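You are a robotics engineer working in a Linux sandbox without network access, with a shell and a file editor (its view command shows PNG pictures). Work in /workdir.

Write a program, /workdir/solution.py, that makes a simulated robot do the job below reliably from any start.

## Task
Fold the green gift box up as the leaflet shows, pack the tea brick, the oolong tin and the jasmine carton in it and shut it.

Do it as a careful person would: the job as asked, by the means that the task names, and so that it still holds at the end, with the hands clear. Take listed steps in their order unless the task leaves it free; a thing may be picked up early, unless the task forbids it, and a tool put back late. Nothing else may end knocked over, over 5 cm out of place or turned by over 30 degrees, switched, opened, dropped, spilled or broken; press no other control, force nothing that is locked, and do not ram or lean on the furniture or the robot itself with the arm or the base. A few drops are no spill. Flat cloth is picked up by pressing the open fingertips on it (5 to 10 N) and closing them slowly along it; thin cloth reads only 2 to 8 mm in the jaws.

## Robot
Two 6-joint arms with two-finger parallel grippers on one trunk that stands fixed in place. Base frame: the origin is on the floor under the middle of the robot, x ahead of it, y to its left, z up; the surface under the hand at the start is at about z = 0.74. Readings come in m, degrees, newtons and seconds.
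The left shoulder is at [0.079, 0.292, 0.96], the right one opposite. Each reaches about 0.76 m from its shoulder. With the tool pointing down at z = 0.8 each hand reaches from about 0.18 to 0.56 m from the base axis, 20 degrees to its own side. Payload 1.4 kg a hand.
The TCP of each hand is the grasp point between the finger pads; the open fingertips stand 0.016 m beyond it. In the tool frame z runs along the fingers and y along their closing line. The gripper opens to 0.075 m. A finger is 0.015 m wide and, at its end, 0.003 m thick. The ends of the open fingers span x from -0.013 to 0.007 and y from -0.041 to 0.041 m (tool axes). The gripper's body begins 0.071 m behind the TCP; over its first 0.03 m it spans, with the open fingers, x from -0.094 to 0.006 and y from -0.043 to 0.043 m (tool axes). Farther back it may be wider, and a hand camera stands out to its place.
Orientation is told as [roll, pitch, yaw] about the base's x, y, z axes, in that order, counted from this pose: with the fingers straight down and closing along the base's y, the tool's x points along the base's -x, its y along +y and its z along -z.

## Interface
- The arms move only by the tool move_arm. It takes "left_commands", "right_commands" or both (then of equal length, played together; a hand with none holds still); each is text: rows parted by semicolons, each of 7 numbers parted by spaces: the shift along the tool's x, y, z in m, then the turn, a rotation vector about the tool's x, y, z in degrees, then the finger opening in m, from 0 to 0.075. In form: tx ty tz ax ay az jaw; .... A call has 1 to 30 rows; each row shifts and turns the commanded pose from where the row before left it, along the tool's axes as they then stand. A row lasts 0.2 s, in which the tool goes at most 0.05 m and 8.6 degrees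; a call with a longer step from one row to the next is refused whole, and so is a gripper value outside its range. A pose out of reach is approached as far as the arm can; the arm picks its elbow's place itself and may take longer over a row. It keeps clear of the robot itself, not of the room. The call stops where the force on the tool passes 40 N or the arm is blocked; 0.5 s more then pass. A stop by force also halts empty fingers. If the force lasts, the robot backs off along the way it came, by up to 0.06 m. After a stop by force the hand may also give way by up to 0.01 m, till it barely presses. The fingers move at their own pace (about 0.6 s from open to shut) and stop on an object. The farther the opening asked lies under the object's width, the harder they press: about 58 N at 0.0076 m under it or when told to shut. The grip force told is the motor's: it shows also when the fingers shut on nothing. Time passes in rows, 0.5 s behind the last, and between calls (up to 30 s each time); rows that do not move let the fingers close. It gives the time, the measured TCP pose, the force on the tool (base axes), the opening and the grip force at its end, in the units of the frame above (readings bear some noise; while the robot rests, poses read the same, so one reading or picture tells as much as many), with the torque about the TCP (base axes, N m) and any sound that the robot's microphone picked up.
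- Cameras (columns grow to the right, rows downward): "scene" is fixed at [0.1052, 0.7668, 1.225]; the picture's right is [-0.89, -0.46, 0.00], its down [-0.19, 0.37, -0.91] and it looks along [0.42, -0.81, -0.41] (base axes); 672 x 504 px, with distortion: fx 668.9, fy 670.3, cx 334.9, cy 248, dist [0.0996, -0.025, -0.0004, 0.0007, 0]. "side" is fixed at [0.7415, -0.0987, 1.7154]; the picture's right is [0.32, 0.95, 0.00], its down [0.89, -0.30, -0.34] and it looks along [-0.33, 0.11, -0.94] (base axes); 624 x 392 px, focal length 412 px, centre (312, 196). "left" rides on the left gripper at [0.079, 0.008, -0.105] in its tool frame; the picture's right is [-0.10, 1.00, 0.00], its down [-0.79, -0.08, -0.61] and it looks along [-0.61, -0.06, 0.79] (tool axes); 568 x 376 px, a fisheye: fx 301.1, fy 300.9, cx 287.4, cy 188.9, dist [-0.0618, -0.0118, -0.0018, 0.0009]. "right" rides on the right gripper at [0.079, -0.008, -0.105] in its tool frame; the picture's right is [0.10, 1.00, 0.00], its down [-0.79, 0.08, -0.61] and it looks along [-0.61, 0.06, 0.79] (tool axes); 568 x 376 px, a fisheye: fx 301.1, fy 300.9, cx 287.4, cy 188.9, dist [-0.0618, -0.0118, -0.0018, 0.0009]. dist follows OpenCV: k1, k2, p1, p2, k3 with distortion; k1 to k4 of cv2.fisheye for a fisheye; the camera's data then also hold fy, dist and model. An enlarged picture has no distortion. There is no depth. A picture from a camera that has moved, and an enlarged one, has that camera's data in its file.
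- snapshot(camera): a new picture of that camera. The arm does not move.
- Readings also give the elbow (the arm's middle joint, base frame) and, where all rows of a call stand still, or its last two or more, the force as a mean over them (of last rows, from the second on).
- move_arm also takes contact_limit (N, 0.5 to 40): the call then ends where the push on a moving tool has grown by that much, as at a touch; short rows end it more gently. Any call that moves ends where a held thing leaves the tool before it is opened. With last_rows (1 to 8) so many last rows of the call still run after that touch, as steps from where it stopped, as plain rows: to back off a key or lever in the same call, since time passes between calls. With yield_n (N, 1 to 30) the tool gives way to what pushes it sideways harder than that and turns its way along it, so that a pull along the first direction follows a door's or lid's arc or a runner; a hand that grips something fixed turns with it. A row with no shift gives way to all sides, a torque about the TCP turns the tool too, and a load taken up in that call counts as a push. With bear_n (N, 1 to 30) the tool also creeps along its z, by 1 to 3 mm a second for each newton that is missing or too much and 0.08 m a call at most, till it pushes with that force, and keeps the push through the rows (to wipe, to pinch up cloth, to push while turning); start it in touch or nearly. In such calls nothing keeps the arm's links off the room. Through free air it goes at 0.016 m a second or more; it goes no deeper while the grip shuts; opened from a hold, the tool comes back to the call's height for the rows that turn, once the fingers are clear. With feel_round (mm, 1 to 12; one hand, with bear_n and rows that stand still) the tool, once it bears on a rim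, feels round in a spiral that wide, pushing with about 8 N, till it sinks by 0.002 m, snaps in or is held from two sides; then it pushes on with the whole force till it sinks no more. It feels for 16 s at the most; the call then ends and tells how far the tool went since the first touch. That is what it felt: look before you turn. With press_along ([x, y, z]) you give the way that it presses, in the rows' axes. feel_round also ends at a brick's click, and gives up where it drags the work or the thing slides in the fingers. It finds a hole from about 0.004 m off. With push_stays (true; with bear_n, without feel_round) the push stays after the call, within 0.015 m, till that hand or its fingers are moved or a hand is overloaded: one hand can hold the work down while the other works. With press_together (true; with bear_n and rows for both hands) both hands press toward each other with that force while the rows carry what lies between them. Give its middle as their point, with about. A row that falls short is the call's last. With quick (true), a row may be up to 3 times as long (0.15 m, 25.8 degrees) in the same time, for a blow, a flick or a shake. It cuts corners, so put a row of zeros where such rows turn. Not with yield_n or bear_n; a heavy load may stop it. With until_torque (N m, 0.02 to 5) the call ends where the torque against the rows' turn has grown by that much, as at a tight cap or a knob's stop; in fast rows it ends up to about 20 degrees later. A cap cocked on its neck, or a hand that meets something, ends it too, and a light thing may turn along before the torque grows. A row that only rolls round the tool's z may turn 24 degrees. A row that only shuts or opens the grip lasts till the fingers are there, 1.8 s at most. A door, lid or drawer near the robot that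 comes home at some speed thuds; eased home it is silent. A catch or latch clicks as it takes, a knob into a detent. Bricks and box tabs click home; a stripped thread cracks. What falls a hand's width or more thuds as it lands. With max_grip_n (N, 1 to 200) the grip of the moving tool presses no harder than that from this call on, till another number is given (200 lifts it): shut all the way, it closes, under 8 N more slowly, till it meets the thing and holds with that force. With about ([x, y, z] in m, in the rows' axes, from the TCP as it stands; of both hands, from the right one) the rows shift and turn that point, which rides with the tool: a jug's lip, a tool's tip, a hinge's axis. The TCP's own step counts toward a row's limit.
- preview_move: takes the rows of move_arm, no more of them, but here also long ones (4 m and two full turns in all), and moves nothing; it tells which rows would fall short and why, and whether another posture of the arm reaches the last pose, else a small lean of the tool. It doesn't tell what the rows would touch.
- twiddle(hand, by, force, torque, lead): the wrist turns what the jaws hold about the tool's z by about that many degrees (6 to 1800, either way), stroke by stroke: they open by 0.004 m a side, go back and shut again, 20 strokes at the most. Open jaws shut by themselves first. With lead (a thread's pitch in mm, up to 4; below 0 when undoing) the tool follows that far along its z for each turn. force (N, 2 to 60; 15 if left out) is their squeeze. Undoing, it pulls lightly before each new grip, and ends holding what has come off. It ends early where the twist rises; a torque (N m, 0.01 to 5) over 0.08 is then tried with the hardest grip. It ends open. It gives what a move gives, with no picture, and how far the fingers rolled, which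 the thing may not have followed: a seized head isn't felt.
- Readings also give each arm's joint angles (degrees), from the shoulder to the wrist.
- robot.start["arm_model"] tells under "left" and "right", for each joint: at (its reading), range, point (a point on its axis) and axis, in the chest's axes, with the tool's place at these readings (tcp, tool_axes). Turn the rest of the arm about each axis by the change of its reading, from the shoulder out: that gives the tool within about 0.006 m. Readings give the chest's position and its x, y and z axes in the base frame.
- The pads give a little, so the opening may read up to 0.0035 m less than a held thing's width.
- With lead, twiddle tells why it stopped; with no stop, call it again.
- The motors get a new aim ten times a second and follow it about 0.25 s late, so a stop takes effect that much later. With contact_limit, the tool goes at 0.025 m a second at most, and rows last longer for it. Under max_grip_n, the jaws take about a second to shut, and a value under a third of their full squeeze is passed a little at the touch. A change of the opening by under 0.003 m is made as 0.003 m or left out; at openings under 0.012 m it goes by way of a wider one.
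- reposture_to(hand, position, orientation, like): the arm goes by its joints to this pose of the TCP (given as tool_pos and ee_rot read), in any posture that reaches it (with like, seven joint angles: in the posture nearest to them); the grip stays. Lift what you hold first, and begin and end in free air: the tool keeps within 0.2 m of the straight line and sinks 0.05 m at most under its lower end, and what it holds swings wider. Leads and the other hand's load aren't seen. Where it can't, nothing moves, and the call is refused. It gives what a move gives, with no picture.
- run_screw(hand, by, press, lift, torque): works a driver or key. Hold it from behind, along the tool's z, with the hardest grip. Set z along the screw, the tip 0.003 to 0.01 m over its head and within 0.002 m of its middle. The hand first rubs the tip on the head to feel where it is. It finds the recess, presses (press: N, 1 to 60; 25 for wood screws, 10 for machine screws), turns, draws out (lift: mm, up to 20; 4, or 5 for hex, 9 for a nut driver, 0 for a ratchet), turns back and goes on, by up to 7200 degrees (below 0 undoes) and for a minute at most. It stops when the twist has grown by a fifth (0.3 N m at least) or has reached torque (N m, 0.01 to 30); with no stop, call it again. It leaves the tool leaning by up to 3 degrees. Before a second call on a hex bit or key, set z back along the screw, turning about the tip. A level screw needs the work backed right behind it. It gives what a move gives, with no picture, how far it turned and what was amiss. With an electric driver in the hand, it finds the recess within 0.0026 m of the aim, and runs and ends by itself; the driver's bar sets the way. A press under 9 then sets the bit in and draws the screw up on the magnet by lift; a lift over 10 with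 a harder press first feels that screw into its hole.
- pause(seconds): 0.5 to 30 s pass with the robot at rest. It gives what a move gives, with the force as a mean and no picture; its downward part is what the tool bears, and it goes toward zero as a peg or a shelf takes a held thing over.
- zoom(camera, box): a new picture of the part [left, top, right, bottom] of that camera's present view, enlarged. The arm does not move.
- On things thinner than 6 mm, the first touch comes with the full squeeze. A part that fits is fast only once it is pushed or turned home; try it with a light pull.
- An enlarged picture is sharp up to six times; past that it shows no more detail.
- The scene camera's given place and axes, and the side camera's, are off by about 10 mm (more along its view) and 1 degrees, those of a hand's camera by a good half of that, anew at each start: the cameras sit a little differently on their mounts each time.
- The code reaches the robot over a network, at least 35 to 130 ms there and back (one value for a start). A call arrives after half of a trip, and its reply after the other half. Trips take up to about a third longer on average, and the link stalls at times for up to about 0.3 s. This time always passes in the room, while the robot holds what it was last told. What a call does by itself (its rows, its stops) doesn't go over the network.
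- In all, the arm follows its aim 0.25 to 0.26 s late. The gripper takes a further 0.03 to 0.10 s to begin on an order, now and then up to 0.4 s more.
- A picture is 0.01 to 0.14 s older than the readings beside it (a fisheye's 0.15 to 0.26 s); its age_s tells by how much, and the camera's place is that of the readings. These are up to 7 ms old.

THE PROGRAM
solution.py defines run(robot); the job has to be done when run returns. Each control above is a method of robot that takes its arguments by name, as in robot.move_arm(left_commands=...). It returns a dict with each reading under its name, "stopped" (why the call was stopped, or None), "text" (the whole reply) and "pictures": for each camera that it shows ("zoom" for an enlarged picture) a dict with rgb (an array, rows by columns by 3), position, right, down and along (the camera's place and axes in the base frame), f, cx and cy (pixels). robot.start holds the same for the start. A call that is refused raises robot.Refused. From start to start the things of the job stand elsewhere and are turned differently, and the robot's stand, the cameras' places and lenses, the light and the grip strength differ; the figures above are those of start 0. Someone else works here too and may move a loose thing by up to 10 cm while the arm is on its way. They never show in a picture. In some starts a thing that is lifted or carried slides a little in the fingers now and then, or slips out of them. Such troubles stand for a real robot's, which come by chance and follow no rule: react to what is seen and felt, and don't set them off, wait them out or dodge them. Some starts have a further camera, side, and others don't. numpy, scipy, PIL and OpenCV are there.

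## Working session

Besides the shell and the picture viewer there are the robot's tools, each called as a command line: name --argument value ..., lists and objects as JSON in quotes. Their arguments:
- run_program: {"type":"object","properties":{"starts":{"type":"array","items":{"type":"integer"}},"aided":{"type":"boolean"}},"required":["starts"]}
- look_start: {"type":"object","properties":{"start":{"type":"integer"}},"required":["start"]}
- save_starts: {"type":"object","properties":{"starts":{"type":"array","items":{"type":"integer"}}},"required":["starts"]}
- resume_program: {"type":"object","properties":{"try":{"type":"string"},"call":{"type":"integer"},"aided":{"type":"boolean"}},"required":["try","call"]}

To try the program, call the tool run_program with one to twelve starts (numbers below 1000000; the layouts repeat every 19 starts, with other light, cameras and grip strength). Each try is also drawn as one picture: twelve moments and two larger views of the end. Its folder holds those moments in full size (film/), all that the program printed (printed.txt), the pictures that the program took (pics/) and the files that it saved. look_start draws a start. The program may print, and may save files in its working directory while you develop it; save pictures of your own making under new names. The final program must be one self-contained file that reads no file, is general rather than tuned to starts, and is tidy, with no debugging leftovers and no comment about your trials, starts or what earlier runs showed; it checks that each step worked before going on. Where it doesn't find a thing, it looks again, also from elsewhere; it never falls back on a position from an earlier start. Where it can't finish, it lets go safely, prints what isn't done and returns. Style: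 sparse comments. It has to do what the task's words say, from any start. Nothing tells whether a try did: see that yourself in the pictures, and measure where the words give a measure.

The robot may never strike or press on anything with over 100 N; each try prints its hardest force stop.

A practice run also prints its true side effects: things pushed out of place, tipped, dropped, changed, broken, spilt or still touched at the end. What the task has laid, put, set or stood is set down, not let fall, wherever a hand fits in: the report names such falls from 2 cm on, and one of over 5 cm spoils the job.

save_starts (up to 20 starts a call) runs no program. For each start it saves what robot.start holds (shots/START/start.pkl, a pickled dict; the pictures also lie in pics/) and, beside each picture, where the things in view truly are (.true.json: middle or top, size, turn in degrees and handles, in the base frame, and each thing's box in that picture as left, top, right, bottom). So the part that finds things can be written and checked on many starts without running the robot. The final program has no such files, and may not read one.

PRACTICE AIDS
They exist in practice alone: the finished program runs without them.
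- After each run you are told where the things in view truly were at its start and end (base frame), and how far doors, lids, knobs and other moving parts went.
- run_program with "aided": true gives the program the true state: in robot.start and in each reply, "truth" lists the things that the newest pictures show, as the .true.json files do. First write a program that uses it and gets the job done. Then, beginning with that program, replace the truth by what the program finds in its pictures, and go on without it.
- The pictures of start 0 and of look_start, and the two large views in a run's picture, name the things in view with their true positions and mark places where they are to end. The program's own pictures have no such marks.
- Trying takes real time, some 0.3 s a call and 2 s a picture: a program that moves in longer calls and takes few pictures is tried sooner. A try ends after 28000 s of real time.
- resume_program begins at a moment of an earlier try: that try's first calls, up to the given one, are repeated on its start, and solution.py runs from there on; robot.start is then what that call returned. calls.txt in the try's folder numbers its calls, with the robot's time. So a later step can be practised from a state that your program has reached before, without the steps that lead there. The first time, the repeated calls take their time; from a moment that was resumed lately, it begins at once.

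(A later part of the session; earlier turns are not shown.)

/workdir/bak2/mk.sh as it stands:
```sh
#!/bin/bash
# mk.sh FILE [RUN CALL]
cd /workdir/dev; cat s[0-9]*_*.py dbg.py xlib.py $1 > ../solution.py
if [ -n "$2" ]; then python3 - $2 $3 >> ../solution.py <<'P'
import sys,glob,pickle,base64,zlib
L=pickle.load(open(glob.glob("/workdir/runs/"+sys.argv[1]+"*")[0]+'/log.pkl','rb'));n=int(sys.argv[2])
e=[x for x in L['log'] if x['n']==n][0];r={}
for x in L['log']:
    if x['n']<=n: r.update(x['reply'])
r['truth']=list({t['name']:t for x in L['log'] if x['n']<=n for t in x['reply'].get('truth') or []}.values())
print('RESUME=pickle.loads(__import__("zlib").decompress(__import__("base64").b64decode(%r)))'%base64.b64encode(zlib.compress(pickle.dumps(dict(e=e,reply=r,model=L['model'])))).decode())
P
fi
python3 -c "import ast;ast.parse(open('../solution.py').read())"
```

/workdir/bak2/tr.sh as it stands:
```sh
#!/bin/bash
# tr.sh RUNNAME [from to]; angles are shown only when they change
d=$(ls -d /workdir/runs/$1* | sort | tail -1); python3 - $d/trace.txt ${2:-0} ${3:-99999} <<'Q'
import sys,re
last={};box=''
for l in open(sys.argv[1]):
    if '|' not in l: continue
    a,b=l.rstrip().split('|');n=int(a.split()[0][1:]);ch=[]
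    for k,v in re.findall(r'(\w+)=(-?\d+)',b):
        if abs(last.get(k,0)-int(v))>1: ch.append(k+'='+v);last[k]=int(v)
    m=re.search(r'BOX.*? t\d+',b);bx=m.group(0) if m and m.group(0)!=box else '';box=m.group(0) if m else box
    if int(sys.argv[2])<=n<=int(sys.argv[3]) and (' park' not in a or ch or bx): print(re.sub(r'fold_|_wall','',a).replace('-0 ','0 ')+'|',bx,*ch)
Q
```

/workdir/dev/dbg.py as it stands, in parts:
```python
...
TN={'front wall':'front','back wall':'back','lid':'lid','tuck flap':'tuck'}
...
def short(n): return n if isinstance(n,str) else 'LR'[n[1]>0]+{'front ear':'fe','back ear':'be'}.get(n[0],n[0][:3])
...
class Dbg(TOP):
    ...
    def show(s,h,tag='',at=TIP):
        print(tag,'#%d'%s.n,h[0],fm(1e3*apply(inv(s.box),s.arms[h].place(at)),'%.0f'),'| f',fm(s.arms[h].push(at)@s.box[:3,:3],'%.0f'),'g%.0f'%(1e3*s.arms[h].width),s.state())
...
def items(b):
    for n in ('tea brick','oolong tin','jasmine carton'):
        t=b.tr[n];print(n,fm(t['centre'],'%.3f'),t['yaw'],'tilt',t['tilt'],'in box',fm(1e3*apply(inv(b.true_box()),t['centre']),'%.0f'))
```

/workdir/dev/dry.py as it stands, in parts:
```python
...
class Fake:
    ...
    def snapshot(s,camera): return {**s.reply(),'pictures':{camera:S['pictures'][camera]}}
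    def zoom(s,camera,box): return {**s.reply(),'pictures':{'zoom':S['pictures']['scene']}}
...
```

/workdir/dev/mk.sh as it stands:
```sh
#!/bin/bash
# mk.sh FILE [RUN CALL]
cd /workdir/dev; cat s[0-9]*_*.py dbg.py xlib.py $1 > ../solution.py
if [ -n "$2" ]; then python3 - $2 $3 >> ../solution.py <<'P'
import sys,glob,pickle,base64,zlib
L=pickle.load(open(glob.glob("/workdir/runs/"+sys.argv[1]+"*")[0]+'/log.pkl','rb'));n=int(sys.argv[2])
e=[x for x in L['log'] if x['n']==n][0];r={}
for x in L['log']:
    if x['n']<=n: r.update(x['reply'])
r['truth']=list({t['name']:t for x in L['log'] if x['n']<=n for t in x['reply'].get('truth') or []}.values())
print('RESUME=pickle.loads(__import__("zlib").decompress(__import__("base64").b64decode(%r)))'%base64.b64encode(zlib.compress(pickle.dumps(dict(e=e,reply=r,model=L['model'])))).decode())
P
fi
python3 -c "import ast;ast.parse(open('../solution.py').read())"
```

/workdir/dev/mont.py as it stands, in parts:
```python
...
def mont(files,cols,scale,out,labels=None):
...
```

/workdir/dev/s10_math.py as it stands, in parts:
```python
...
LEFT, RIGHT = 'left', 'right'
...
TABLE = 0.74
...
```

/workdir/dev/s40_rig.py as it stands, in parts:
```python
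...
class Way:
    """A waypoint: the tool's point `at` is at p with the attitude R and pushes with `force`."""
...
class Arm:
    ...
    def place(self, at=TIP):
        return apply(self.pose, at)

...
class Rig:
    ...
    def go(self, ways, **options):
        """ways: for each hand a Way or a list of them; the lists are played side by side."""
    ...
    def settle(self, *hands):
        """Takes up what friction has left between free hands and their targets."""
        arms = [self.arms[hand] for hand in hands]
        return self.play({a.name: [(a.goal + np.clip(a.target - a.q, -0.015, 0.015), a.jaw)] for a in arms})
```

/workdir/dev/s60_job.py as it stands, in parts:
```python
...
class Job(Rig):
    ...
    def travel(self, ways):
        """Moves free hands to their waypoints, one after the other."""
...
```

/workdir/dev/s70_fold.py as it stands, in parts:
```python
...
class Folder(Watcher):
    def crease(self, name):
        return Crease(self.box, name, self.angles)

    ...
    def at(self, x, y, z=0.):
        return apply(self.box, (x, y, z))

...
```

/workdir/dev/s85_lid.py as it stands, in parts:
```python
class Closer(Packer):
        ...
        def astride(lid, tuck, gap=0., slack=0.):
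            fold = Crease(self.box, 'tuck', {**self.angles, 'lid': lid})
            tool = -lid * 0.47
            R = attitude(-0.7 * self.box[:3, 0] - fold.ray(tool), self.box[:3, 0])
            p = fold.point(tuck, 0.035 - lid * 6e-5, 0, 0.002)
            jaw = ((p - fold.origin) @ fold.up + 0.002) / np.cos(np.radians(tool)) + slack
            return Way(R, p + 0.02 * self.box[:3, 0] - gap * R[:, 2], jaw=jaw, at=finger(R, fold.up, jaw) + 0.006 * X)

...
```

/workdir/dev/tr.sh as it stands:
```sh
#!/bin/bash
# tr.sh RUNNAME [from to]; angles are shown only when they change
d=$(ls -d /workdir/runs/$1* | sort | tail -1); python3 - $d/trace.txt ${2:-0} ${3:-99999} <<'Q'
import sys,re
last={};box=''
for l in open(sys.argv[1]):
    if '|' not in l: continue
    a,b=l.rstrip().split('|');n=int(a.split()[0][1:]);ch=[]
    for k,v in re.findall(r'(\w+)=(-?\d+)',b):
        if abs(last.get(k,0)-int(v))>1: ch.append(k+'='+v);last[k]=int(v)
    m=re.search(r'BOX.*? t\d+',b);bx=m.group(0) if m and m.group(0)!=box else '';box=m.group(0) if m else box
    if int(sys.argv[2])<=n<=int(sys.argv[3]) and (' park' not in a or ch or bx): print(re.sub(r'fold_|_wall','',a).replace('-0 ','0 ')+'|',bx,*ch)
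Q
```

View /workdir/view/a.png

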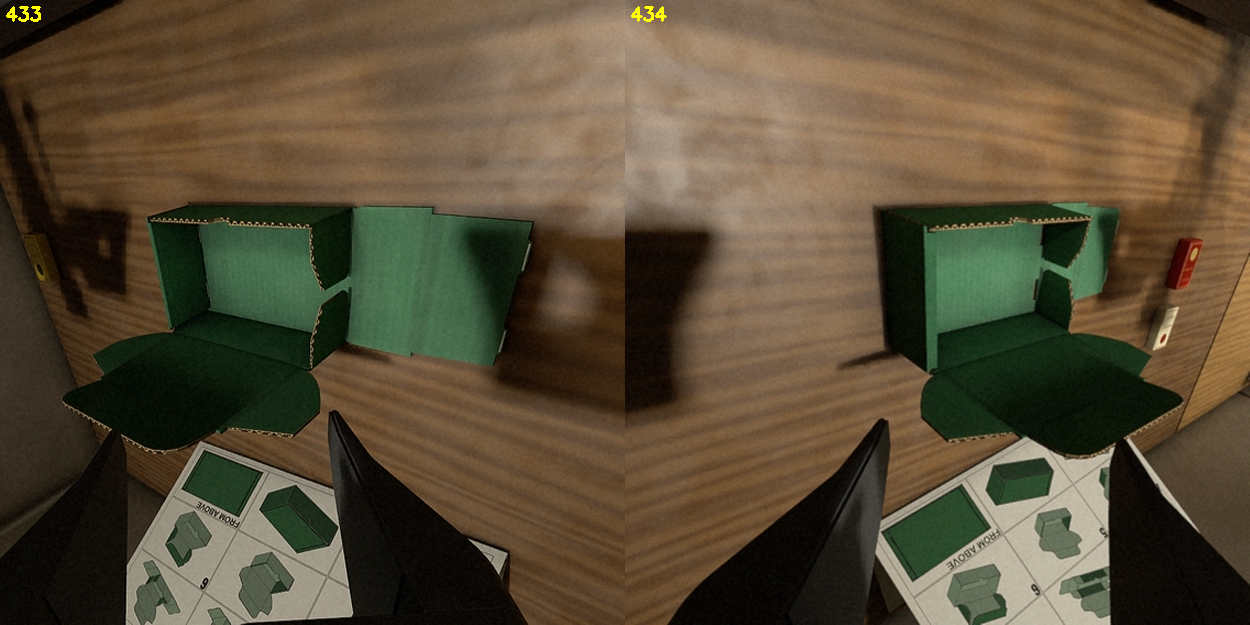

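```bash
cd /workdir/dev; cat > x13.py <<'E'
def main(b):
    side=1;hand=RIGHT
    wall=b.crease(('outer',side))
    def way(z,jaw=None,press=0.): return Way(wall.astride(90,20),b.at(side*.0895,-.01,z),-press*Z,jaw)
    b.travel({hand:way(.1,.03)});b.go({hand:way(.04)});b.settle(hand);b.show(hand,'in')
    for grip in GR:
        b.go({hand:way(.04,.002)},hold=8,max_grip_n=grip);b.show(hand,'shut %d'%grip)
        for press in (8,14,20,26):
            b.go({hand:way(.04,.002,press)},step=.005);b.show(hand,'p%d'%press)
            if b.clicks>=2 or b.arms[hand].place()[2]<TABLE+.012: break
        b.go({hand:way(.03,.03)},hold=3,max_grip_n=200);b.go({hand:way(.04,.03)});b.show(hand,'open')
        if b.clicks>=2: break
    b.go({hand:way(.1,.03)})
GR=(4,8,12)
_show=Dbg.show
Dbg.state=lambda s:' '.join('%s=%.1f'%(short(TN[n]),t['now']) for n,t in sorted(s.live.items()) if n in TN and ('right' in n and 'wall' in n or n=='back wall'))
E
./mk.sh x13.py 083_start74 434
```

```text
(no output)
```

resume_program --try "083_start74" --call 434 --aided true

```text
start 74: the program ran to its end; ended at 763 s after 9 calls; force stops 0; side effects: none; picture: runs/084_start74/film.png
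truly, at the start (base frame, m): green gift box middle [0.358, 0.034, 0.741], turned -125.0 degrees; tea brick middle [0.282, 0.348, 0.75], turned -100.0 degrees; green gift box inside top [0.362, 0.031, 0.743], turned -125.0 degrees; oolong tin middle [0.38, 0.381, 0.751], turned 112.0 degrees; jasmine carton middle [0.331, -0.223, 0.751], turned -103.0 degrees; green gift box right outer wall middle [0.287, -0.066, 0.741], turned to -0.0 degrees (shut 90.0, open 0.0); green gift box right front ear middle [0.226, -0.012, 0.741], turned to -0.0 degrees (shut 90.0, open 0.0); green gift box right wall top middle [0.269, -0.093, 0.741], turned to 0.0 degrees (shut 90.0, open 0.0); green gift box right inner wall middle [0.25, -0.118, 0.741], turned to 0.0 degrees (shut 90.0, open 0.0); green gift box front wall middle [0.291, 0.082, 0.741], turned to 0.0 degrees (shut 90.0, open 0.0); green gift box right back ear middle [0.359, -0.106, 0.741], turned to 0.0 degrees (shut 90.0, open 0.0); green gift box back wall middle [0.426, -0.015, 0.741], turned to -0.0 degrees (shut 90.0, open 0.0); green gift box left front ear middle [0.358, 0.174, 0.741], turned to -0.0 degrees (shut 90.0, open 0.0); green gift box right lid wing middle [0.433, -0.146, 0.741], turned to 0.0 degrees (shut 90.0, open 0.0); green gift box left outer wall middle [0.429, 0.133, 0.741], turned to -0.0 degrees (shut 90.0, open 0.0); green gift box left wall top middle [0.448, 0.16, 0.741], turned to 0.0 degrees (shut 90.0, open 0.0)
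truly, at the end (base frame, m): green gift box middle [0.366, -0.001, 0.741], turned -90.0 degrees; tea brick middle [0.5, 0.4, 0.75], turned -92.0 degrees; green gift box inside top [0.37, -0.001, 0.743], turned -90.0 degrees; oolong tin middle [0.399, 0.402, 0.751], turned 89.0 degrees; jasmine carton middle [0.384, -0.456, 0.751], turned -91.0 degrees; green gift box right wall top middle [0.366, -0.091, 0.8], turned to 81.9 degrees (shut 90.0, open 0.0); green gift box right lid wing middle [0.424, -0.104, 0.852], turned to 1.2 degrees (shut 90.0, open 0.0); green gift box right inner wall middle [0.366, -0.088, 0.772], turned to 97.5 degrees (shut 90.0, open 0.0); green gift box right outer wall middle [0.366, -0.095, 0.771], turned to 89.6 degrees (shut 90.0, open 0.0); green gift box right front ear middle [0.336, -0.092, 0.769], turned to 89.5 degrees (shut 90.0, open 0.0); green gift box right back ear middle [0.398, -0.091, 0.77], turned to 89.5 degrees (shut 90.0, open 0.0); green gift box lid middle [0.424, -0.001, 0.852], turned to 0.1 degrees (shut 90.0, open 0.0); green gift box front wall middle [0.311, -0.002, 0.77], turned to 89.4 degrees (shut 90.0, open 0.0); green gift box back wall middle [0.421, -0.001, 0.771], turned to 87.8 degrees (shut 90.0, open 0.0); green gift box tuck flap middle [0.422, -0.001, 0.929], turned to 10.5 degrees (shut 90.0, open 0.0); green gift box left front ear middle [0.335, 0.089, 0.769], turned to 89.5 degrees (shut 90.0, open 0.0)
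truly, parts that move: green gift box right outer wall turns from 90 (shut) to 0 (open) degrees: -0 at the start, -0 to 90.5 on the way, 89.6 at the end; green gift box right front ear turns from 90 (shut) to 0 (open) degrees: -0 at the start, -31.5 to 146.7 on the way, 89.5 at the end; green gift box right wall top turns from 90 (shut) to 0 (open) degrees: 0 at the start, 0 to 99.1 on the way, 81.9 at the end; green gift box right inner wall turns from 90 (shut) to 0 (open) degrees: 0 at the start, 0 to 110.9 on the way, 97.5 at the end; green gift box front wall turns from 90 (shut) to 0 (open) degrees: 0 at the start, 0 to 147.8 on the way, 89.4 at the end; green gift box right back ear turns from 90 (shut) to 0 (open) degrees: 0 at the start, -51.2 to 148.2 on the way, 89.5 at the end; green gift box back wall turns from 90 (shut) to 0 (open) degrees: -0 at the start, -0 to 152.8 on the way, 87.8 at the end; green gift box left front ear turns from 90 (shut) to 0 (open) degrees: -0 at the start, -31.5 to 151.5 on the way, 89.5 at the end
in #437 r 90 -11 38 | f 1 -0 2 g30 back=86.0 Rinn=109.2 Rout=89.9 Rtop=69.4
shut 4 #438 r 89 -11 38 | f 0 -0 1 g10 back=86.0 Rinn=109.6 Rout=90.1 Rtop=69.1
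p8 #439 r 90 -12 36 | f 0 -1 -6 g10 back=86.0 Rinn=109.4 Rout=90.0 Rtop=69.2
#440 click, click; p14 #440 r 90 -17 27 | f 1 -2 -6 g10 back=87.6 Rinn=98.5 Rout=89.7 Rtop=81.9
open #442 r 91 -14 34 | f 1 -1 4 g29 back=87.8 Rinn=97.5 Rout=89.6 Rtop=81.9
```

```bash
cd /workdir/dev; for r in 082_start81 081_start70; do grep zoom ../runs/$r/calls.txt | awk '{print $1}' | awk 'NR%2==0' | tail -12 | tr '\n' ' '; echo; ls ../runs/$r/pics/*zoom.png | sed 's/.*\///' | tail -18 | tr '\n' ' '; echo; done; cat mont.py
python3 - <<'E'
import glob,sys
sys.path.insert(0,'.')
from mont import mont
F=[]
for r in ('082_start81','081_start70'):
    Z=sorted(glob.glob(f'/workdir/runs/{r}/pics/*zoom.png'),key=lambda s:int(s.split('/')[-1].split('_')[0]));F+=Z[-16:][1::2]
mont(F,4,.55,'/workdir/view/a.png',[f.split('/')[-1][:3] for f in F])
E
```

```text
334 359 384 432 443 480 493 551 609 668 706 744 
483_zoom.png 484_zoom.png 495_zoom.png 496_zoom.png 533_zoom.png 534_zoom.png 547_zoom.png 548_zoom.png 606_zoom.png 607_zoom.png 666_zoom.png 667_zoom.png 727_zoom.png 728_zoom.png 766_zoom.png 767_zoom.png 805_zoom.png 806_zoom.png 
306 331 344 369 394 438 483 541 598 655 712 769 
416_zoom.png 417_zoom.png 443_zoom.png 444_zoom.png 489_zoom.png 490_zoom.png 536_zoom.png 537_zoom.png 596_zoom.png 597_zoom.png 654_zoom.png 655_zoom.png 713_zoom.png 714_zoom.png 771_zoom.png 772_zoom.png 830_zoom.png 831_zoom.png 
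import cv2,numpy as np,sys,os
def mont(files,cols,scale,out,labels=None):
    ims=[]
    for i,f in enumerate(files):
        im=cv2.imread(f) if isinstance(f,str) else f
        if im is None: im=np.zeros((100,100,3),np.uint8)
        im=cv2.resize(im,None,fx=scale,fy=scale,interpolation=cv2.INTER_AREA if scale<1 else cv2.INTER_CUBIC)
        if labels: cv2.putText(im,str(labels[i]),(5,20),0,0.6,(0,255,255),2)
        ims.append(im)
    h=max(i.shape[0] for i in ims);w=max(i.shape[1] for i in ims)
    rows=(len(ims)+cols-1)//cols
    M=np.zeros((rows*h,cols*w,3),np.uint8)
    for k,im in enumerate(ims):
        r,c=divmod(k,cols);M[r*h:r*h+im.shape[0],c*w:c*w+im.shape[1]]=im
    cv2.imwrite(out,M)
```

View /workdir/view/a.png

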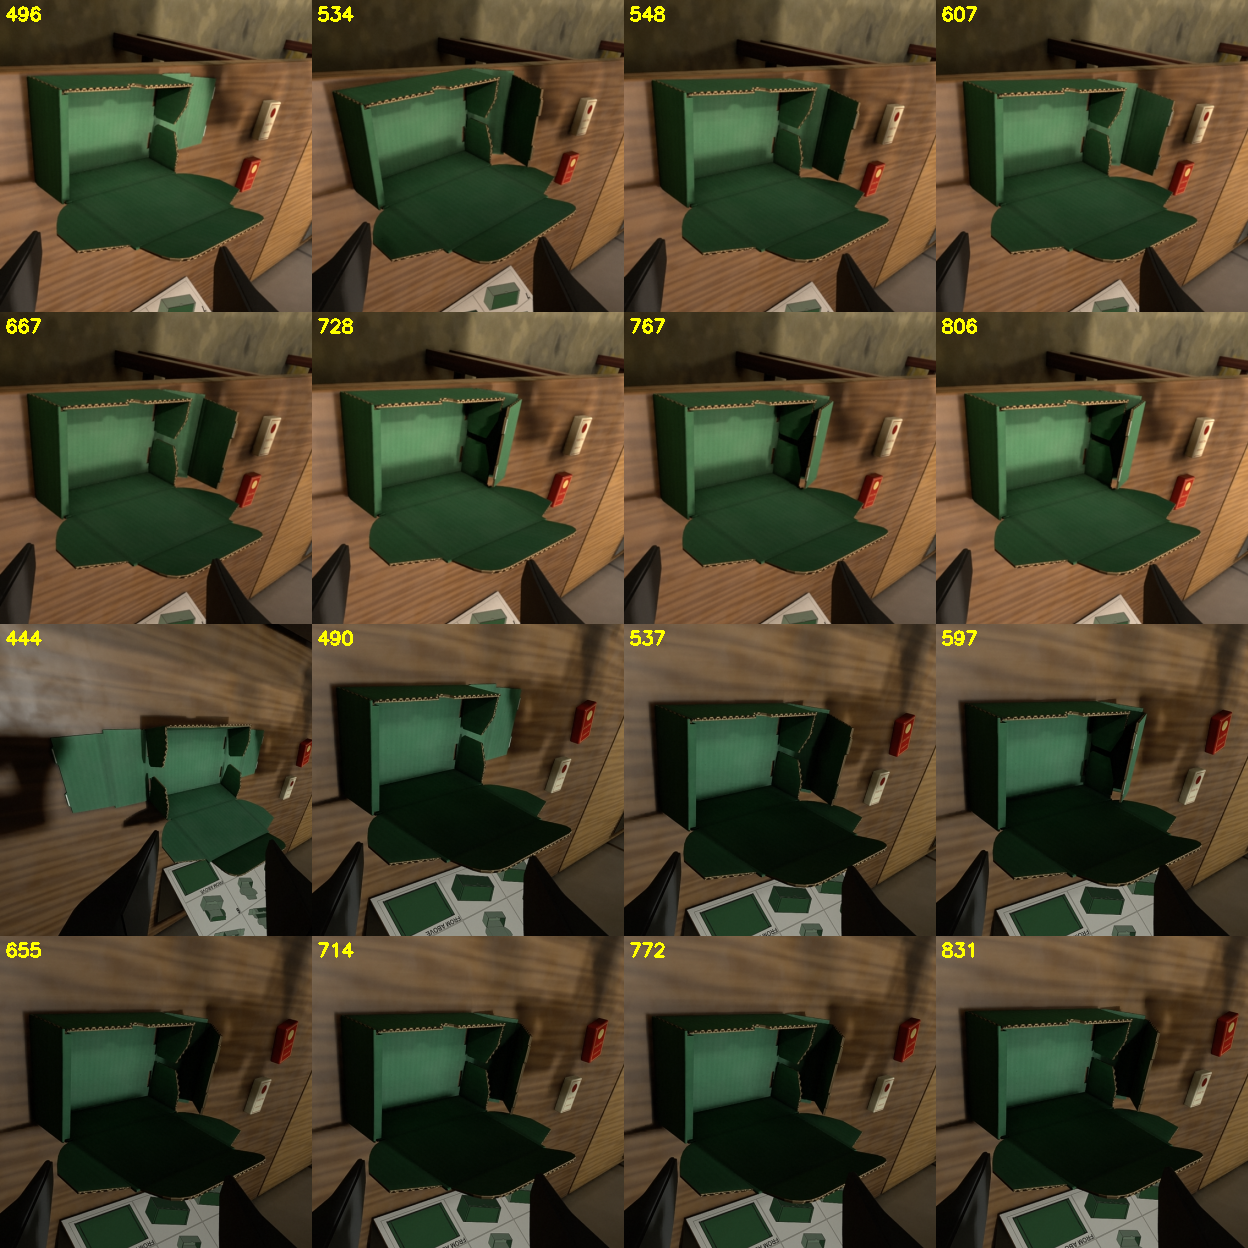

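```bash
cd /workdir/dev; grep -n "" ../runs/080_start53/printed.txt | cut -c1-1500 | tail -3; ./tr.sh 080_start53 395 500 | cut -c1-150
```

```text
1:#34 found(5) tea -14 3 ool -11 0 jas -3 13; #34 take jas 0/15; #50 take tea 0/15; #63 take ool 0/15; #177 375 -2 -179 fix -9 3 -0; misfit 0.8 4 sights 2/0.4 2/0.2
2:#193 tuck=5; #209 tuck=15; #226 back=57; #254 back=88 Lbe=-17 Rbe=-17; #270 front=5; #286 front=15 back=75; #302 front=23; #328 front=88 Lfe=-11 Rfe=-12 Lbe=-12 Rbe=-13; #341 365 -0 -90; #366 371 10 -87 Rfe=16 Rbe=92; #385 front=78 Rfe=90; #410 Lfe=90 Lbe=91; #459 368 9 -88 front=88 back=85 Rbe=75 Rout=52 Rtop=80 Rinn=36 Rtop!80/53 Rbe!75/86 Rinn!36/64; #497 Rbe=90 Rout=91 Rtop=83 Rinn=96; #501 click, click; #508 back=88; #531 click, click; #543 Lout=91 Ltop=84 Linn=96; #543 take tea 0/30; #562; in -33 6; #562 take ool 0/30; #581; in -5 7; #581 take jas 0/30; #600 372 7 -87; in 48 -0; #623 tuck=9 Rwin=97; #646 Lwin=93 Rwin=91 Rwin!91/96; #671 lid=-11 tuck=64 Rwin!91/96; #704 lid=93 tuck=89 ag0.69 Rwin!91/96; DONE 704 cpu 137
3:tea tilt 0 in box -50 14 13; ool tilt 0 in box -4 8 14; jas tilt 0 in box 45 1 14; 
#396 ear:1357 l -129 58 105 f -1 0 1 g0 |  Lbe=90
#397 ear:1352 l -117 -124 89 f -1 0 1 g0 | 
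#398 ear:1353 l -120 -96 32 f 0 0 0 g0 | 
#399 ear:1354 l -58 -33 33 f 2 0 -1 g0 |  Lfe=144
#400 ear:1355 l -58 -38 31 f 2 -1 -1 g0 |  Lfe=149
#402 ear:1357 l -128 -47 109 f 0 0 0 g0 |  Lfe=89
#403 fold:1829 r 92 -1 102 f 0 0 1 g30 | BOX -1 -2 -0 y-1 t0
#411 roll:1391 l -45 -73 87 f -1 -1 3 g35 | 
#412 roll:1392 l -44 -58 33 f 1 0 -2 g35 | 
#413 roll:1393 l -45 -60 31 f 0 0 -2 g35 | 
#414 roll:1394 l -45 -61 30 f 0 0 -1 g2 | BOX 0 0 1 y-2 t0
#415 roll:1398 l -48 -55 29 f 0 0 -7 g2 | BOX -1 0 -0 y-2 t0 front=91
#416 roll:1401 r 163 109 98 f -1 1 0 g0 | 
#417 roll:1402 r 113 109 96 f 0 0 0 g0 | 
#418 roll:1403 r 115 51 112 f 0 -1 0 g0 |  back=92 Rwin=7
#419 roll:1404 r 161 112 100 f 0 0 0 g0 | BOX -1 0 1 y-2 t0 back=89
#420 roll:1406 r 241 -21 50 f 1 0 1 g0 | 
#421 roll:1407 r 232 -18 7 f 1 0 0 g0 | 
#422 roll:1408 r 233 -19 7 f 1 -1 1 g0 | 
#423 roll:1409 l -47 -42 56 f 0 -1 -1 g2 | BOX 1 5 15 y-2 t14 back=84 front=87
#424 roll:1410 r 204 -21 3 f 1 -1 1 g0 | 
#425 roll:1411 l -50 -56 28 f 0 0 -13 g2 | BOX -3 3 1 y-1 t0 front=90 Rinn=2 Rout=5 Rtop=3
#426 roll:1413 r 77 -19 84 f -3 1 -3 g0 | BOX 1 4 1 y-1 t0 Rfe=90 Rinn=12 Rout=90 Rtop=31
#427 roll:1416 r 90 -17 79 f -1 1 -3 g52 |  Rtop=38
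#428 roll:1418 r 82 -17 66 f 0 1 -5 g52 | BOX 1 4 -0 y-1 t0 Rtop=61
#429 roll:1429 r 79 -18 53 f 0 0 -4 g37 |  Rtop=89
#430 roll:1429 r 81 -18 48 f -1 1 -6 g40 |  Rinn=23
#431 roll:1429 r 79 -19 38 f 0 0 -4 g43 |  Rinn=34 Rtop=92
#432 roll:1429 r 80 -20 30 f 1 0 -4 g43 |  Rinn=44 Rtop=94
#433 roll:1429 r 83 -20 24 f 1 0 -4 g39 | BOX 1 3 -0 y-1 t0 Rinn=52
#434 roll:1429 r 85 -20 23 f 2 0 -3 g32 | BOX 1 3 1 y-1 t0 Rinn=59 Rtop=96
#435 roll:1429 r 86 -20 22 f 2 0 -3 g25 |  back=86 Rinn=64
#436 roll:1429 r 88 -20 23 f 3 1 -3 g18 |  Rinn=85 Rtop=82
#438 play:773 l -45 -57 28 f 0 0 -12 g2 r 92 -20 23 f 3 1 -2 g10 |  Rinn=109 Rtop=70
#438 roll:1429 r 92 -20 23 f 3 1 -2 g10 | 
#439 roll:1431 r 90 -21 24 f -1 1 -2 g9 | BOX 1 3 -0 y-1 t0
#440 roll:1436 r 90 -21 23 f -2 4 -10 g9 | 
#441 roll:1437 r 90 -19 14 f -1 1 -3 g10 |  Rinn=107 Rtop=73
#442 roll:1436 r 90 -19 14 f -1 1 -3 g9 | BOX 1 3 1 y-1 t0
#443 roll:1437 r 90 -17 11 f -1 0 -1 g11 |  Rinn=109 Rtop=69
#444 roll:1436 r 89 -18 11 f -1 0 -1 g9 | BOX 1 3 -0 y-1 t0 Rinn=111
#445 roll:1437 r 90 -18 10 f -1 0 0 g9 | 
#446 roll:1436 r 90 -18 11 f -1 0 -1 g9 | 
#447 roll:1437 r 89 -18 11 f -1 0 -1 g9 | BOX 1 3 1 y-1 t0
#448 roll:1436 r 89 -18 11 f -1 0 -1 g9 | 
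#449 roll:1437 r 90 -17 10 f -1 0 0 g9 | BOX 1 3 -0 y-1 t0
#450 roll:1439 r 117 -19 9 f 0 0 1 g75 | BOX 1 3 1 y-1 t0 Rinn=100 Rtop=73
#451 roll:1440 r 122 -21 76 f 0 0 2 g75 l -41 -56 31 f 0 0 0 g2 | BOX 5 -2 1 y-2 t0 Rbe=86 Rfe=88 Rinn=64 Rout=52 Rtop=53
#452 roll:1441 l -42 -58 105 f -1 0 3 g35 | BOX 5 -2 -0 y-2 t0
#460 roll:1391 l -45 -59 92 f 0 0 -1 g35 | BOX -1 -2 -0 y-1 t0
#461 roll:1392 l -46 -57 32 f 1 1 -1 g35 | 
#462 roll:1393 l -45 -57 29 f 0 0 1 g35 | 
#463 roll:1394 l -45 -57 29 f 0 0 1 g2 | BOX 0 -1 1 y-2 t0 front=88
#464 roll:1398 l -46 -59 28 f -1 0 -6 g2 | BOX -1 -2 1 y-1 t0 front=91
#465 roll:1421 l -47 -60 27 f -1 0 -12 g2 | 
#466 roll:1423 r 161 -19 117 f -4 2 -1 g70 | BOX 1 -2 1 y-1 t0
#467 roll:1424 r 68 -21 52 f -1 0 0 g70 |  Rbe=88 Rout=79
#468 roll:1429 r 83 -24 45 f 0 -1 0 g36 |  Rinn=71 Rout=83 Rtop=58
#469 roll:1429 r 83 -25 42 f 0 0 -3 g40 |  Rinn=76 Rtop=53
#470 roll:1429 r 82 -24 34 f 0 0 -3 g43 |  Rinn=85 Rout=85
#471 roll:1429 r 86 -25 25 f 0 0 -2 g43 |  Rinn=88 Rout=87 Rtop=62
#472 roll:1429 r 91 -25 18 f 0 0 -1 g39 |  Rinn=90 Rtop=72
#473 roll:1429 r 95 -26 17 f 1 0 -1 g32 |  Rinn=95 Rout=89 Rtop=76
#474 roll:1429 r 94 -25 17 f 2 0 -1 g25 | BOX 1 -2 1 y-2 t0 Rinn=99 Rtop=73
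#475 roll:1429 r 92 -25 18 f 3 0 0 g18 |  Rfe=90 Rinn=101
#476 roll:1429 r 93 -25 18 f 3 0 1 g10 | BOX 2 -2 1 y-2 t0 Rbe=90 Rinn=110 Rtop=70
#477 roll:1431 r 91 -25 18 f 0 0 1 g9 | BOX 1 -2 1 y-1 t0
#478 roll:1436 r 90 -25 18 f -1 3 -7 g9 | 
#479 roll:1437 r 90 -22 13 f -1 1 -3 g9 | BOX 1 -2 -0 y-1 t0
#480 roll:1436 r 90 -22 13 f -1 1 -3 g8 | 
#481 roll:1437 r 91 -19 12 f -1 1 -2 g11 |  Rtop=68
#482 roll:1436 r 90 -20 12 f -1 1 -2 g9 | BOX 0 -2 1 y-1 t0 Rinn=112
#483 roll:1437 r 90 -20 12 f -1 1 -2 g13 |  Rinn=109 Rtop=70
#484 roll:1436 r 89 -20 11 f -1 1 -2 g9 | BOX 0 -2 -0 y-1 t0 Rinn=111
#485 roll:1437 r 90 -19 12 f -1 1 -2 g10 | BOX 0 -2 1 y-1 t0 Rinn=109 Rtop=72
#486 roll:1436 r 90 -19 12 f -1 1 -2 g9 | 
#487 roll:1437 r 89 -19 12 f -1 1 -2 g11 |  Rinn=106 Rtop=74
#488 roll:1439 r 121 -19 10 f 0 0 0 g75 |  Rinn=104
#489 roll:1440 r 123 -22 76 f 0 0 2 g75 l -44 -57 29 f 0 0 1 g2 | BOX 1 -2 1 y-1 t0 Rtop=76
#490 roll:1441 l -44 -58 108 f -1 0 2 g35 | BOX 1 -2 -0 y-1 t0
#498 press:1447 r 91 -9 114 f 0 0 0 g0 | BOX 0 -2 -0 y-0 t0
#499 press:1448 r 89 -9 70 f 0 0 -1 g0 | 
#500 press:1449 r 89 -10 67 f -1 0 0 g0 | 
```

```bash
cd /workdir/dev; p(){ awk -v a=$2 -v b=$3 '{if($1>=a&&$1<=b) printf "%s:%s%.1f ",$1,substr($4,1,1),$2-t; t=$2}' ../runs/$1/calls.txt; echo; }; p 082_start81 444 610; echo; p 081_start70 439 541; echo; p 083_start81 429 475; ./tr.sh 083_start81 429 465 | cut -c1-140; tail -3 ../runs/082_start81/calls.txt
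```

```text
444:z0.2 445:m7.7 446:m1.3 447:m0.8 448:m1.0 449:m1.6 450:m2.1 451:m1.0 452:m0.8 453:m2.4 454:m1.7 455:m2.6 456:m4.9 457:m3.3 458:m1.2 459:m1.0 460:m1.3 461:m1.4 462:m1.0 463:m1.4 464:m1.3 465:m1.3 466:m1.4 467:m0.8 468:m1.3 469:m1.5 470:m1.2 471:m1.8 472:m1.8 473:m2.2 474:m0.8 475:m3.1 476:m0.9 477:p1.4 478:s0.1 479:s0.1 480:z1.1 481:z0.1 482:m9.8 483:m1.2 484:m0.9 485:m1.1 486:m1.8 487:m1.0 488:m1.5 489:m4.9 490:p1.4 491:s0.1 492:s0.1 493:z1.1 494:z0.2 495:m5.8 496:m1.2 497:m0.8 498:m1.0 499:m1.7 500:m1.2 501:m1.9 502:m4.8 503:m1.4 504:m1.3 505:m1.4 506:m1.0 507:m0.9 508:m1.2 509:m2.6 510:m0.8 511:m0.8 512:m0.9 513:m1.6 514:m1.6 515:m1.7 516:m1.6 517:m1.6 518:m1.6 519:m1.6 520:m1.6 521:m1.7 522:m1.6 523:m1.6 524:m1.6 525:m1.6 526:m1.6 527:m1.7 528:m1.6 529:m1.6 530:m1.6 531:m1.6 532:m1.6 533:m1.5 534:m1.6 535:m2.0 536:m1.6 537:m1.4 538:m1.6 539:m1.4 540:m1.7 541:m1.4 542:m1.6 543:m1.4 544:m1.7 545:m2.4 546:m4.7 547:m2.4 548:p1.5 549:s0.0 550:s0.2 551:z1.3 552:z0.3 553:m7.5 554:m1.2 555:m0.9 556:m1.0 557:m1.6 558:m1.2 559:m2.1 560:m4.4 561:m1.5 562:m0.9 563:m0.8 564:m1.1 565:m1.5 566:m1.9 567:m1.3 568:m1.3 569:m0.8 570:m1.0 571:m1.6 572:m1.6 573:m1.6 574:m1.7 575:m1.6 576:m1.6 577:m1.6 578:m1.7 579:m1.6 580:m1.6 581:m1.6 582:m1.6 583:m1.7 584:m1.6 585:m1.6 586:m1.6 587:m1.6 588:m1.7 589:m1.6 590:m1.6 591:m1.4 592:m1.6 593:m1.5 594:m1.6 595:m1.4 596:m1.6 597:m1.5 598:m1.6 599:m1.4 600:m1.6 601:m1.5 602:m1.6 603:m2.4 604:m4.7 605:m2.4 606:p1.4 607:s0.1 608:s0.2 609:z1.2 610:z0.1 

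439:z0.1 440:m6.4 441:m1.2 442:m0.8 443:m1.0 444:m1.8 445:m2.0 446:m1.0 447:m0.7 448:m2.6 449:m1.4 450:m3.0 451:m5.1 452:m3.3 453:m1.2 454:m1.0 455:m1.2 456:m1.3 457:m0.8 458:m1.3 459:m1.3 460:m0.8 461:m0.8 462:m0.8 463:m2.1 464:m1.0 465:m1.4 466:m1.7 467:m1.6 468:m1.8 469:m1.6 470:m1.8 471:m1.4 472:m1.6 473:m1.8 474:m1.7 475:m1.5 476:m1.5 477:m2.8 478:m4.7 479:m2.5 480:p1.4 481:s0.1 482:s0.1 483:z0.8 484:z0.1 485:m6.0 486:m1.2 487:m0.8 488:m1.2 489:m1.8 490:m1.4 491:m1.8 492:m4.4 493:m1.4 494:m0.8 495:m0.8 496:m0.8 497:m0.7 498:m0.8 499:m1.0 500:m0.8 501:m0.8 502:m1.6 503:m1.5 504:m1.6 505:m1.6 506:m1.6 507:m1.6 508:m1.6 509:m1.6 510:m1.6 511:m1.5 512:m1.6 513:m1.6 514:m1.6 515:m1.6 516:m1.6 517:m1.6 518:m1.6 519:m1.6 520:m1.6 521:m1.5 522:m1.4 523:m1.6 524:m1.4 525:m1.6 526:m1.4 527:m1.5 528:m1.4 529:m1.6 530:m1.9 531:m1.0 532:m1.5 533:m1.4 534:m1.8 535:m2.4 536:m4.7 537:m2.3 538:p1.4 539:s0.1 540:s0.0 541:z0.9 

429:m6.8 430:m1.3 431:m0.8 432:m1.2 433:m1.6 434:m2.1 435:m1.0 436:m0.8 437:m2.4 438:m1.5 439:m2.6 440:m5.0 441:m3.3 442:m1.2 443:m1.1 444:m0.8 445:m1.3 446:m1.0 447:m1.4 448:m0.8 449:m0.8 450:m1.4 451:m1.4 452:m1.6 453:m1.4 454:m1.6 455:m1.7 456:m1.8 457:m1.4 458:m1.6 459:m1.6 460:m1.6 461:m1.5 462:m2.2 463:m1.4 464:m1.9 465:m2.4 466:m4.7 467:m2.3 468:p1.4 469:s0.1 470:s0.1 471:z1.0 472:z0.1 473:m8.2 474:m1.1 475:m0.8 
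#429 roll:1377 r 44 -54 92 f 0 0 0 g35 | BOX -1 -1 -0 y-2 t0
#430 roll:1378 r 42 -53 33 f 0 0 -1 g35 | 
#431 roll:1379 r 44 -54 32 f 0 0 -1 g35 | 
#432 roll:1380 r 44 -54 31 f 0 0 0 g2 | BOX -2 -2 1 y-1 t0
#433 roll:1384 r 45 -53 31 f 0 0 -7 g3 | BOX -3 -2 -0 y-1 t0
#434 roll:1392 l -242 -18 54 f 0 0 0 g0 | 
#435 roll:1393 l -233 -19 11 f 3 1 -2 g0 | 
#436 roll:1394 l -233 -21 6 f 2 1 -2 g0 | 
#437 roll:1395 r 44 -45 54 f 0 0 1 g3 | BOX -3 -1 12 y-1 t12
#438 roll:1396 l -209 -17 2 f 3 1 -1 g0 | BOX -1 0 12 y-2 t12
#439 roll:1397 r 46 -51 30 f 0 0 -13 g3 | BOX -1 2 2 y-1 t2 Linn=2 Lout=4 Ltop=2
#440 roll:1399 l -76 -19 85 f 4 0 -3 g0 | BOX -2 2 1 y-1 t1 Lbe=90 Linn=11 Lout=90 Ltop=29
#441 roll:1402 l -89 -16 80 f 1 1 -2 g52 | BOX -2 2 1 y-1 t0 Ltop=37
#442 roll:1404 l -81 -17 67 f 0 1 -5 g52 |  Ltop=58
#443 roll:1415 l -78 -16 55 f 0 0 -5 g37 |  Ltop=85
#444 roll:1415 l -79 -17 46 f 0 0 -3 g41 |  Ltop=99
#445 roll:1415 l -78 -18 40 f 0 0 -5 g44 |  Linn=21
#446 roll:1415 l -78 -19 31 f -1 0 -4 g44 |  Linn=32
#447 roll:1415 l -81 -20 25 f -1 0 -4 g39 |  Linn=45
#448 roll:1415 l -82 -19 24 f -2 0 -4 g32 |  Linn=53
#449 roll:1415 l -84 -19 23 f -2 0 -3 g24 |  Linn=59
#450 roll:1415 l -86 -19 24 f -3 1 -3 g21 |  Linn=66 Ltop=95
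#451 roll:1415 l -90 -19 25 f -3 1 -3 g11 |  Linn=106 Ltop=69
#452 roll:1417 l -88 -20 26 f 0 1 -3 g9 |  Linn=110
#453 roll:1422 l -89 -20 25 f 2 3 -12 g9 | 
#454 roll:1423 l -88 -20 15 f 1 2 -5 g10 | 
#455 roll:1422 l -89 -20 15 f 1 2 -5 g8 | 
#456 roll:1423 l -87 -17 15 f 1 1 -4 g13 |  Linn=107
#457 roll:1422 l -88 -17 14 f 1 1 -3 g8 | BOX -2 2 -0 y-1 t0 Linn=111
#458 roll:1423 l -88 -17 14 f 1 1 -3 g9 | 
#459 roll:1422 l -89 -18 12 f 1 0 -2 g9 |  Linn=104 Ltop=76
#460 roll:1423 l -89 -17 12 f 1 0 -2 g10 |  Linn=102 Ltop=78
#461 roll:1422 l -89 -17 12 f 1 0 -2 g8 | 
#462 roll:1423 l -89 -19 12 f 1 0 -2 g11 | 
#463 roll:1425 l -121 -21 9 f 0 0 0 g75 | 
#464 roll:1426 l -123 -21 78 f 0 0 1 g75 r 43 -50 31 f 0 0 1 g3 | BOX -2 2 1 y-1 t0
#465 roll:1427 r 43 -54 108 f 0 0 2 g35 | BOX -2 2 -0 y-1 t0
743 1302.1 s snapshot
744 1302.8 s zoom
745 1302.9 s zoom
```

```bash
cd /workdir/dev; cat > ../solution.py <<'E'
import numpy as np
def run(robot):
    s=robot.start
    print({k:s[k] for k in s if k.endswith(('tool_pos','grip_width','ee_rot'))},s.get('stopped'))
    for c in ('scene','side'):
        try: cam=robot.snapshot(camera=c)['pictures'][c]
        except Exception: continue
        d=np.array([.36,.08,.8])-cam['position'];u=cam['cx']+cam['f']*(d@cam['right'])/(d@cam['along']);v=cam['cy']+cam['f']*(d@cam['down'])/(d@cam['along'])
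        H,W=cam['rgb'].shape[:2];w=.35*cam['f']/(d@cam['along']);h=w*H/W
        r=robot.zoom(camera=c,box=[float(x) for x in (u-w/2,v-h/2,u+w/2,v+h/2)])
    T={t['name']:t for x in (s,r) for t in x.get('truth') or []}
    print([(n[15:],t.get('now')) for n,t in T.items() if 'now' in t and ('left' in n or 'back w' in n or 'front w' in n)],T.get('green gift box'))
E
```

```text
(no output)
```

resume_program --try "082_start81" --call 456 --aided true

```text
start 81: the program ran to its end; ended at 836 s after 4 calls; force stops 1, the hardest at 40 N; side effects: gift box front is still touched; gift box left inner is still touched; picture: runs/085_start81/film.png
truly, at the start (base frame, m): green gift box middle [0.446, 0.052, 0.741], turned -73.0 degrees; tea brick middle [0.381, 0.357, 0.75], turned 10.0 degrees; green gift box inside top [0.45, 0.053, 0.743], turned -73.0 degrees; oolong tin middle [0.604, 0.382, 0.751], turned 175.0 degrees; jasmine carton middle [0.427, -0.235, 0.751], turned 30.0 degrees; green gift box left inner wall middle [0.392, 0.231, 0.741], turned to 0.0 degrees (shut 90.0, open 0.0); green gift box left wall top middle [0.401, 0.2, 0.741], turned to 0.0 degrees (shut 90.0, open 0.0); green gift box left front ear middle [0.335, 0.137, 0.741], turned to -0.0 degrees (shut 90.0, open 0.0); green gift box left outer wall middle [0.41, 0.169, 0.741], turned to -0.0 degrees (shut 90.0, open 0.0); green gift box left back ear middle [0.491, 0.185, 0.741], turned to 0.0 degrees (shut 90.0, open 0.0); green gift box front wall middle [0.367, 0.028, 0.741], turned to 0.0 degrees (shut 90.0, open 0.0); green gift box left lid wing middle [0.574, 0.199, 0.741], turned to 0.0 degrees (shut 90.0, open 0.0); green gift box back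 wall middle [0.526, 0.076, 0.741], turned to -0.0 degrees (shut 90.0, open 0.0); green gift box right inner wall middle [0.501, -0.126, 0.741], turned to 0.0 degrees (shut 90.0, open 0.0); green gift box lid middle [0.604, 0.1, 0.741], turned to -0.0 degrees (shut 90.0, open 0.0); green gift box right front ear middle [0.401, -0.08, 0.741], turned to -0.0 degrees (shut 90.0, open 0.0)
truly, at the end (base frame, m): green gift box middle [0.358, -0.015, 0.742], turned -92.0 degrees; tea brick middle [0.392, 0.392, 0.75], turned 87.0 degrees; green gift box inside top [0.362, -0.015, 0.744], turned -92.0 degrees; oolong tin middle [0.503, 0.388, 0.751], turned 87.0 degrees; jasmine carton middle [0.413, -0.461, 0.751], turned 87.0 degrees; green gift box left inner wall middle [0.359, 0.056, 0.828], turned to 12.2 degrees (shut 90.0, open 0.0); green gift box right front ear middle [0.326, -0.105, 0.769], turned to 89.5 degrees (shut 90.0, open 0.0); green gift box left wall top middle [0.36, 0.076, 0.803], turned to 27.2 degrees (shut 90.0, open 0.0); green gift box front wall middle [0.304, -0.014, 0.77], turned to 90.7 degrees (shut 90.0, open 0.0); green gift box right inner wall middle [0.356, -0.102, 0.772], turned to 90.3 degrees (shut 90.0, open 0.0); green gift box right wall top middle [0.355, -0.105, 0.8], turned to 89.0 degrees (shut 90.0, open 0.0); green gift box right outer wall middle [0.355, -0.109, 0.771], turned to 89.5 degrees (shut 90.0, open 0.0); green gift box left front ear middle [0.33, 0.075, 0.769], turned to 90.0 degrees (shut 90.0, open 0.0); green gift box left outer wall middle [0.36, 0.078, 0.771], turned to 90.4 degrees (shut 90.0, open 0.0); green gift box left lid wing middle [0.417, 0.086, 0.854], turned to 0.1 degrees (shut 90.0,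 open 0.0); green gift box left back ear middle [0.391, 0.074, 0.771], turned to 90.1 degrees (shut 90.0, open 0.0)
truly, parts that move: green gift box left inner wall turns from 90 (shut) to 0 (open) degrees: 0 at the start, 0 to 12.2 on the way, 12.2 at the end; green gift box left wall top turns from 90 (shut) to 0 (open) degrees: 0 at the start, -0.1 to 27.2 on the way, 27.2 at the end; green gift box left front ear turns from 90 (shut) to 0 (open) degrees: -0 at the start, -27.6 to 152 on the way, 90 at the end; green gift box left outer wall turns from 90 (shut) to 0 (open) degrees: -0 at the start, -0 to 90.4 on the way, 90.4 at the end; green gift box left back ear turns from 90 (shut) to 0 (open) degrees: 0 at the start, -50.1 to 147.9 on the way, 90.1 at the end; green gift box front wall turns from 90 (shut) to 0 (open) degrees: 0 at the start, 0 to 148 on the way, 90.7 at the end; green gift box left lid wing turns from 90 (shut) to 0 (open) degrees: 0 at the start, 0 to 0.1 on the way, 0.1 at the end; green gift box back wall turns from 90 (shut) to 0 (open) degrees: -0 at the start, -0 to 152.5 on the way, 88.2 at the end
{'left_tool_pos': [0.3358, 0.0656, 0.8409], 'left_ee_rot': [-25.6, -18.8, 4.1], 'left_grip_width': 0.0, 'right_tool_pos': [0.3088, -0.0797, 0.7821], 'right_ee_rot': [3.0, -22.9, 89.4], 'right_grip_width': 0.0023} None
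[('left inner wall', 12.2), ('left wall top', 27.2), ('front wall', 90.7), ('left front ear', 90.0), ('left outer wall', 90.4), ('left lid wing', 0.1), ('left back ear', 90.1)] {'name': 'green gift box', 'centre': [0.358, -0.015, 0.742], 'size': [0.186, 0.108, 0.003], 'yaw': -92.0, 'tilt': 1, 'foot_top_z': [0.74, 0.744]}
```

resume_program --try "082_start81" --call 458 --aided true

```text
start 81: the program ran to its end; ended at 840 s after 4 calls; force stops 0; side effects: gift box front is still touched; gift box left inner is still touched; picture: runs/086_start81/film.png
truly, at the start (base frame, m): green gift box middle [0.446, 0.052, 0.741], turned -73.0 degrees; tea brick middle [0.381, 0.357, 0.75], turned 10.0 degrees; green gift box inside top [0.45, 0.053, 0.743], turned -73.0 degrees; oolong tin middle [0.604, 0.382, 0.751], turned 175.0 degrees; jasmine carton middle [0.427, -0.235, 0.751], turned 30.0 degrees; green gift box left inner wall middle [0.392, 0.231, 0.741], turned to 0.0 degrees (shut 90.0, open 0.0); green gift box left wall top middle [0.401, 0.2, 0.741], turned to 0.0 degrees (shut 90.0, open 0.0); green gift box left front ear middle [0.335, 0.137, 0.741], turned to -0.0 degrees (shut 90.0, open 0.0); green gift box left outer wall middle [0.41, 0.169, 0.741], turned to -0.0 degrees (shut 90.0, open 0.0); green gift box left back ear middle [0.491, 0.185, 0.741], turned to 0.0 degrees (shut 90.0, open 0.0); green gift box front wall middle [0.367, 0.028, 0.741], turned to 0.0 degrees (shut 90.0, open 0.0); green gift box left lid wing middle [0.574, 0.199, 0.741], turned to 0.0 degrees (shut 90.0, open 0.0); green gift box back wall middle [0.526, 0.076, 0.741], turned to -0.0 degrees (shut 90.0, open 0.0); green gift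 box right inner wall middle [0.501, -0.126, 0.741], turned to 0.0 degrees (shut 90.0, open 0.0); green gift box lid middle [0.604, 0.1, 0.741], turned to -0.0 degrees (shut 90.0, open 0.0); green gift box right front ear middle [0.401, -0.08, 0.741], turned to -0.0 degrees (shut 90.0, open 0.0)
truly, at the end (base frame, m): green gift box middle [0.358, -0.015, 0.741], turned -92.0 degrees; tea brick middle [0.392, 0.392, 0.75], turned 87.0 degrees; green gift box inside top [0.362, -0.015, 0.743], turned -92.0 degrees; oolong tin middle [0.503, 0.388, 0.751], turned 87.0 degrees; jasmine carton middle [0.413, -0.461, 0.751], turned 87.0 degrees; green gift box left wall top middle [0.361, 0.075, 0.802], turned to 54.7 degrees (shut 90.0, open 0.0); green gift box left inner wall middle [0.36, 0.046, 0.814], turned to 12.4 degrees (shut 90.0, open 0.0); green gift box left front ear middle [0.33, 0.075, 0.769], turned to 90.1 degrees (shut 90.0, open 0.0); green gift box left outer wall middle [0.361, 0.078, 0.771], turned to 90.4 degrees (shut 90.0, open 0.0); green gift box front wall middle [0.304, -0.014, 0.77], turned to 90.2 degrees (shut 90.0, open 0.0); green gift box right inner wall middle [0.356, -0.102, 0.771], turned to 90.3 degrees (shut 90.0, open 0.0); green gift box right wall top middle [0.356, -0.105, 0.8], turned to 89.0 degrees (shut 90.0, open 0.0); green gift box right outer wall middle [0.356, -0.109, 0.771], turned to 89.5 degrees (shut 90.0, open 0.0); green gift box left back ear middle [0.392, 0.074, 0.77], turned to 90.0 degrees (shut 90.0, open 0.0); green gift box left lid wing middle [0.418, 0.086, 0.853], turned to 0.1 degrees (shut 90.0, open 0.0); green gift box lid middle [0.415, -0.017, 0.852], turned to 0.8 degrees (shut 90.0,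 open 0.0)
truly, parts that move: green gift box left inner wall turns from 90 (shut) to 0 (open) degrees: 0 at the start, 0 to 12.4 on the way, 12.4 at the end; green gift box left wall top turns from 90 (shut) to 0 (open) degrees: 0 at the start, 0 to 54.7 on the way, 54.7 at the end; green gift box left front ear turns from 90 (shut) to 0 (open) degrees: -0 at the start, -0 to 90.1 on the way, 90.1 at the end; green gift box left outer wall turns from 90 (shut) to 0 (open) degrees: -0 at the start, -0 to 90.4 on the way, 90.4 at the end; green gift box left back ear turns from 90 (shut) to 0 (open) degrees: 0 at the start, 0 to 90.1 on the way, 90 at the end; green gift box front wall turns from 90 (shut) to 0 (open) degrees: 0 at the start, 0 to 90.7 on the way, 90.2 at the end; green gift box left lid wing turns from 90 (shut) to 0 (open) degrees: 0 at the start, 0 to 0.1 on the way, 0.1 at the end; green gift box back wall turns from 90 (shut) to 0 (open) degrees: -0 at the start, -0 to -0 on the way, -0 at the end
{'left_tool_pos': [0.3381, 0.0695, 0.8222], 'left_ee_rot': [-22.5, -19.6, 2.5], 'left_grip_width': 0.0519, 'right_tool_pos': [0.3089, -0.0796, 0.7821], 'right_ee_rot': [3.0, -22.9, 89.5], 'right_grip_width': 0.0023} None
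[('left wall top', 54.7), ('left inner wall', 12.4), ('left front ear', 90.1), ('left outer wall', 90.4), ('front wall', 90.2), ('left back ear', 90.0), ('left lid wing', 0.1)] {'name': 'green gift box', 'centre': [0.358, -0.015, 0.741], 'size': [0.186, 0.108, 0.003], 'yaw': -92.0, 'tilt': 0, 'foot_top_z': [0.74, 0.743]}
```

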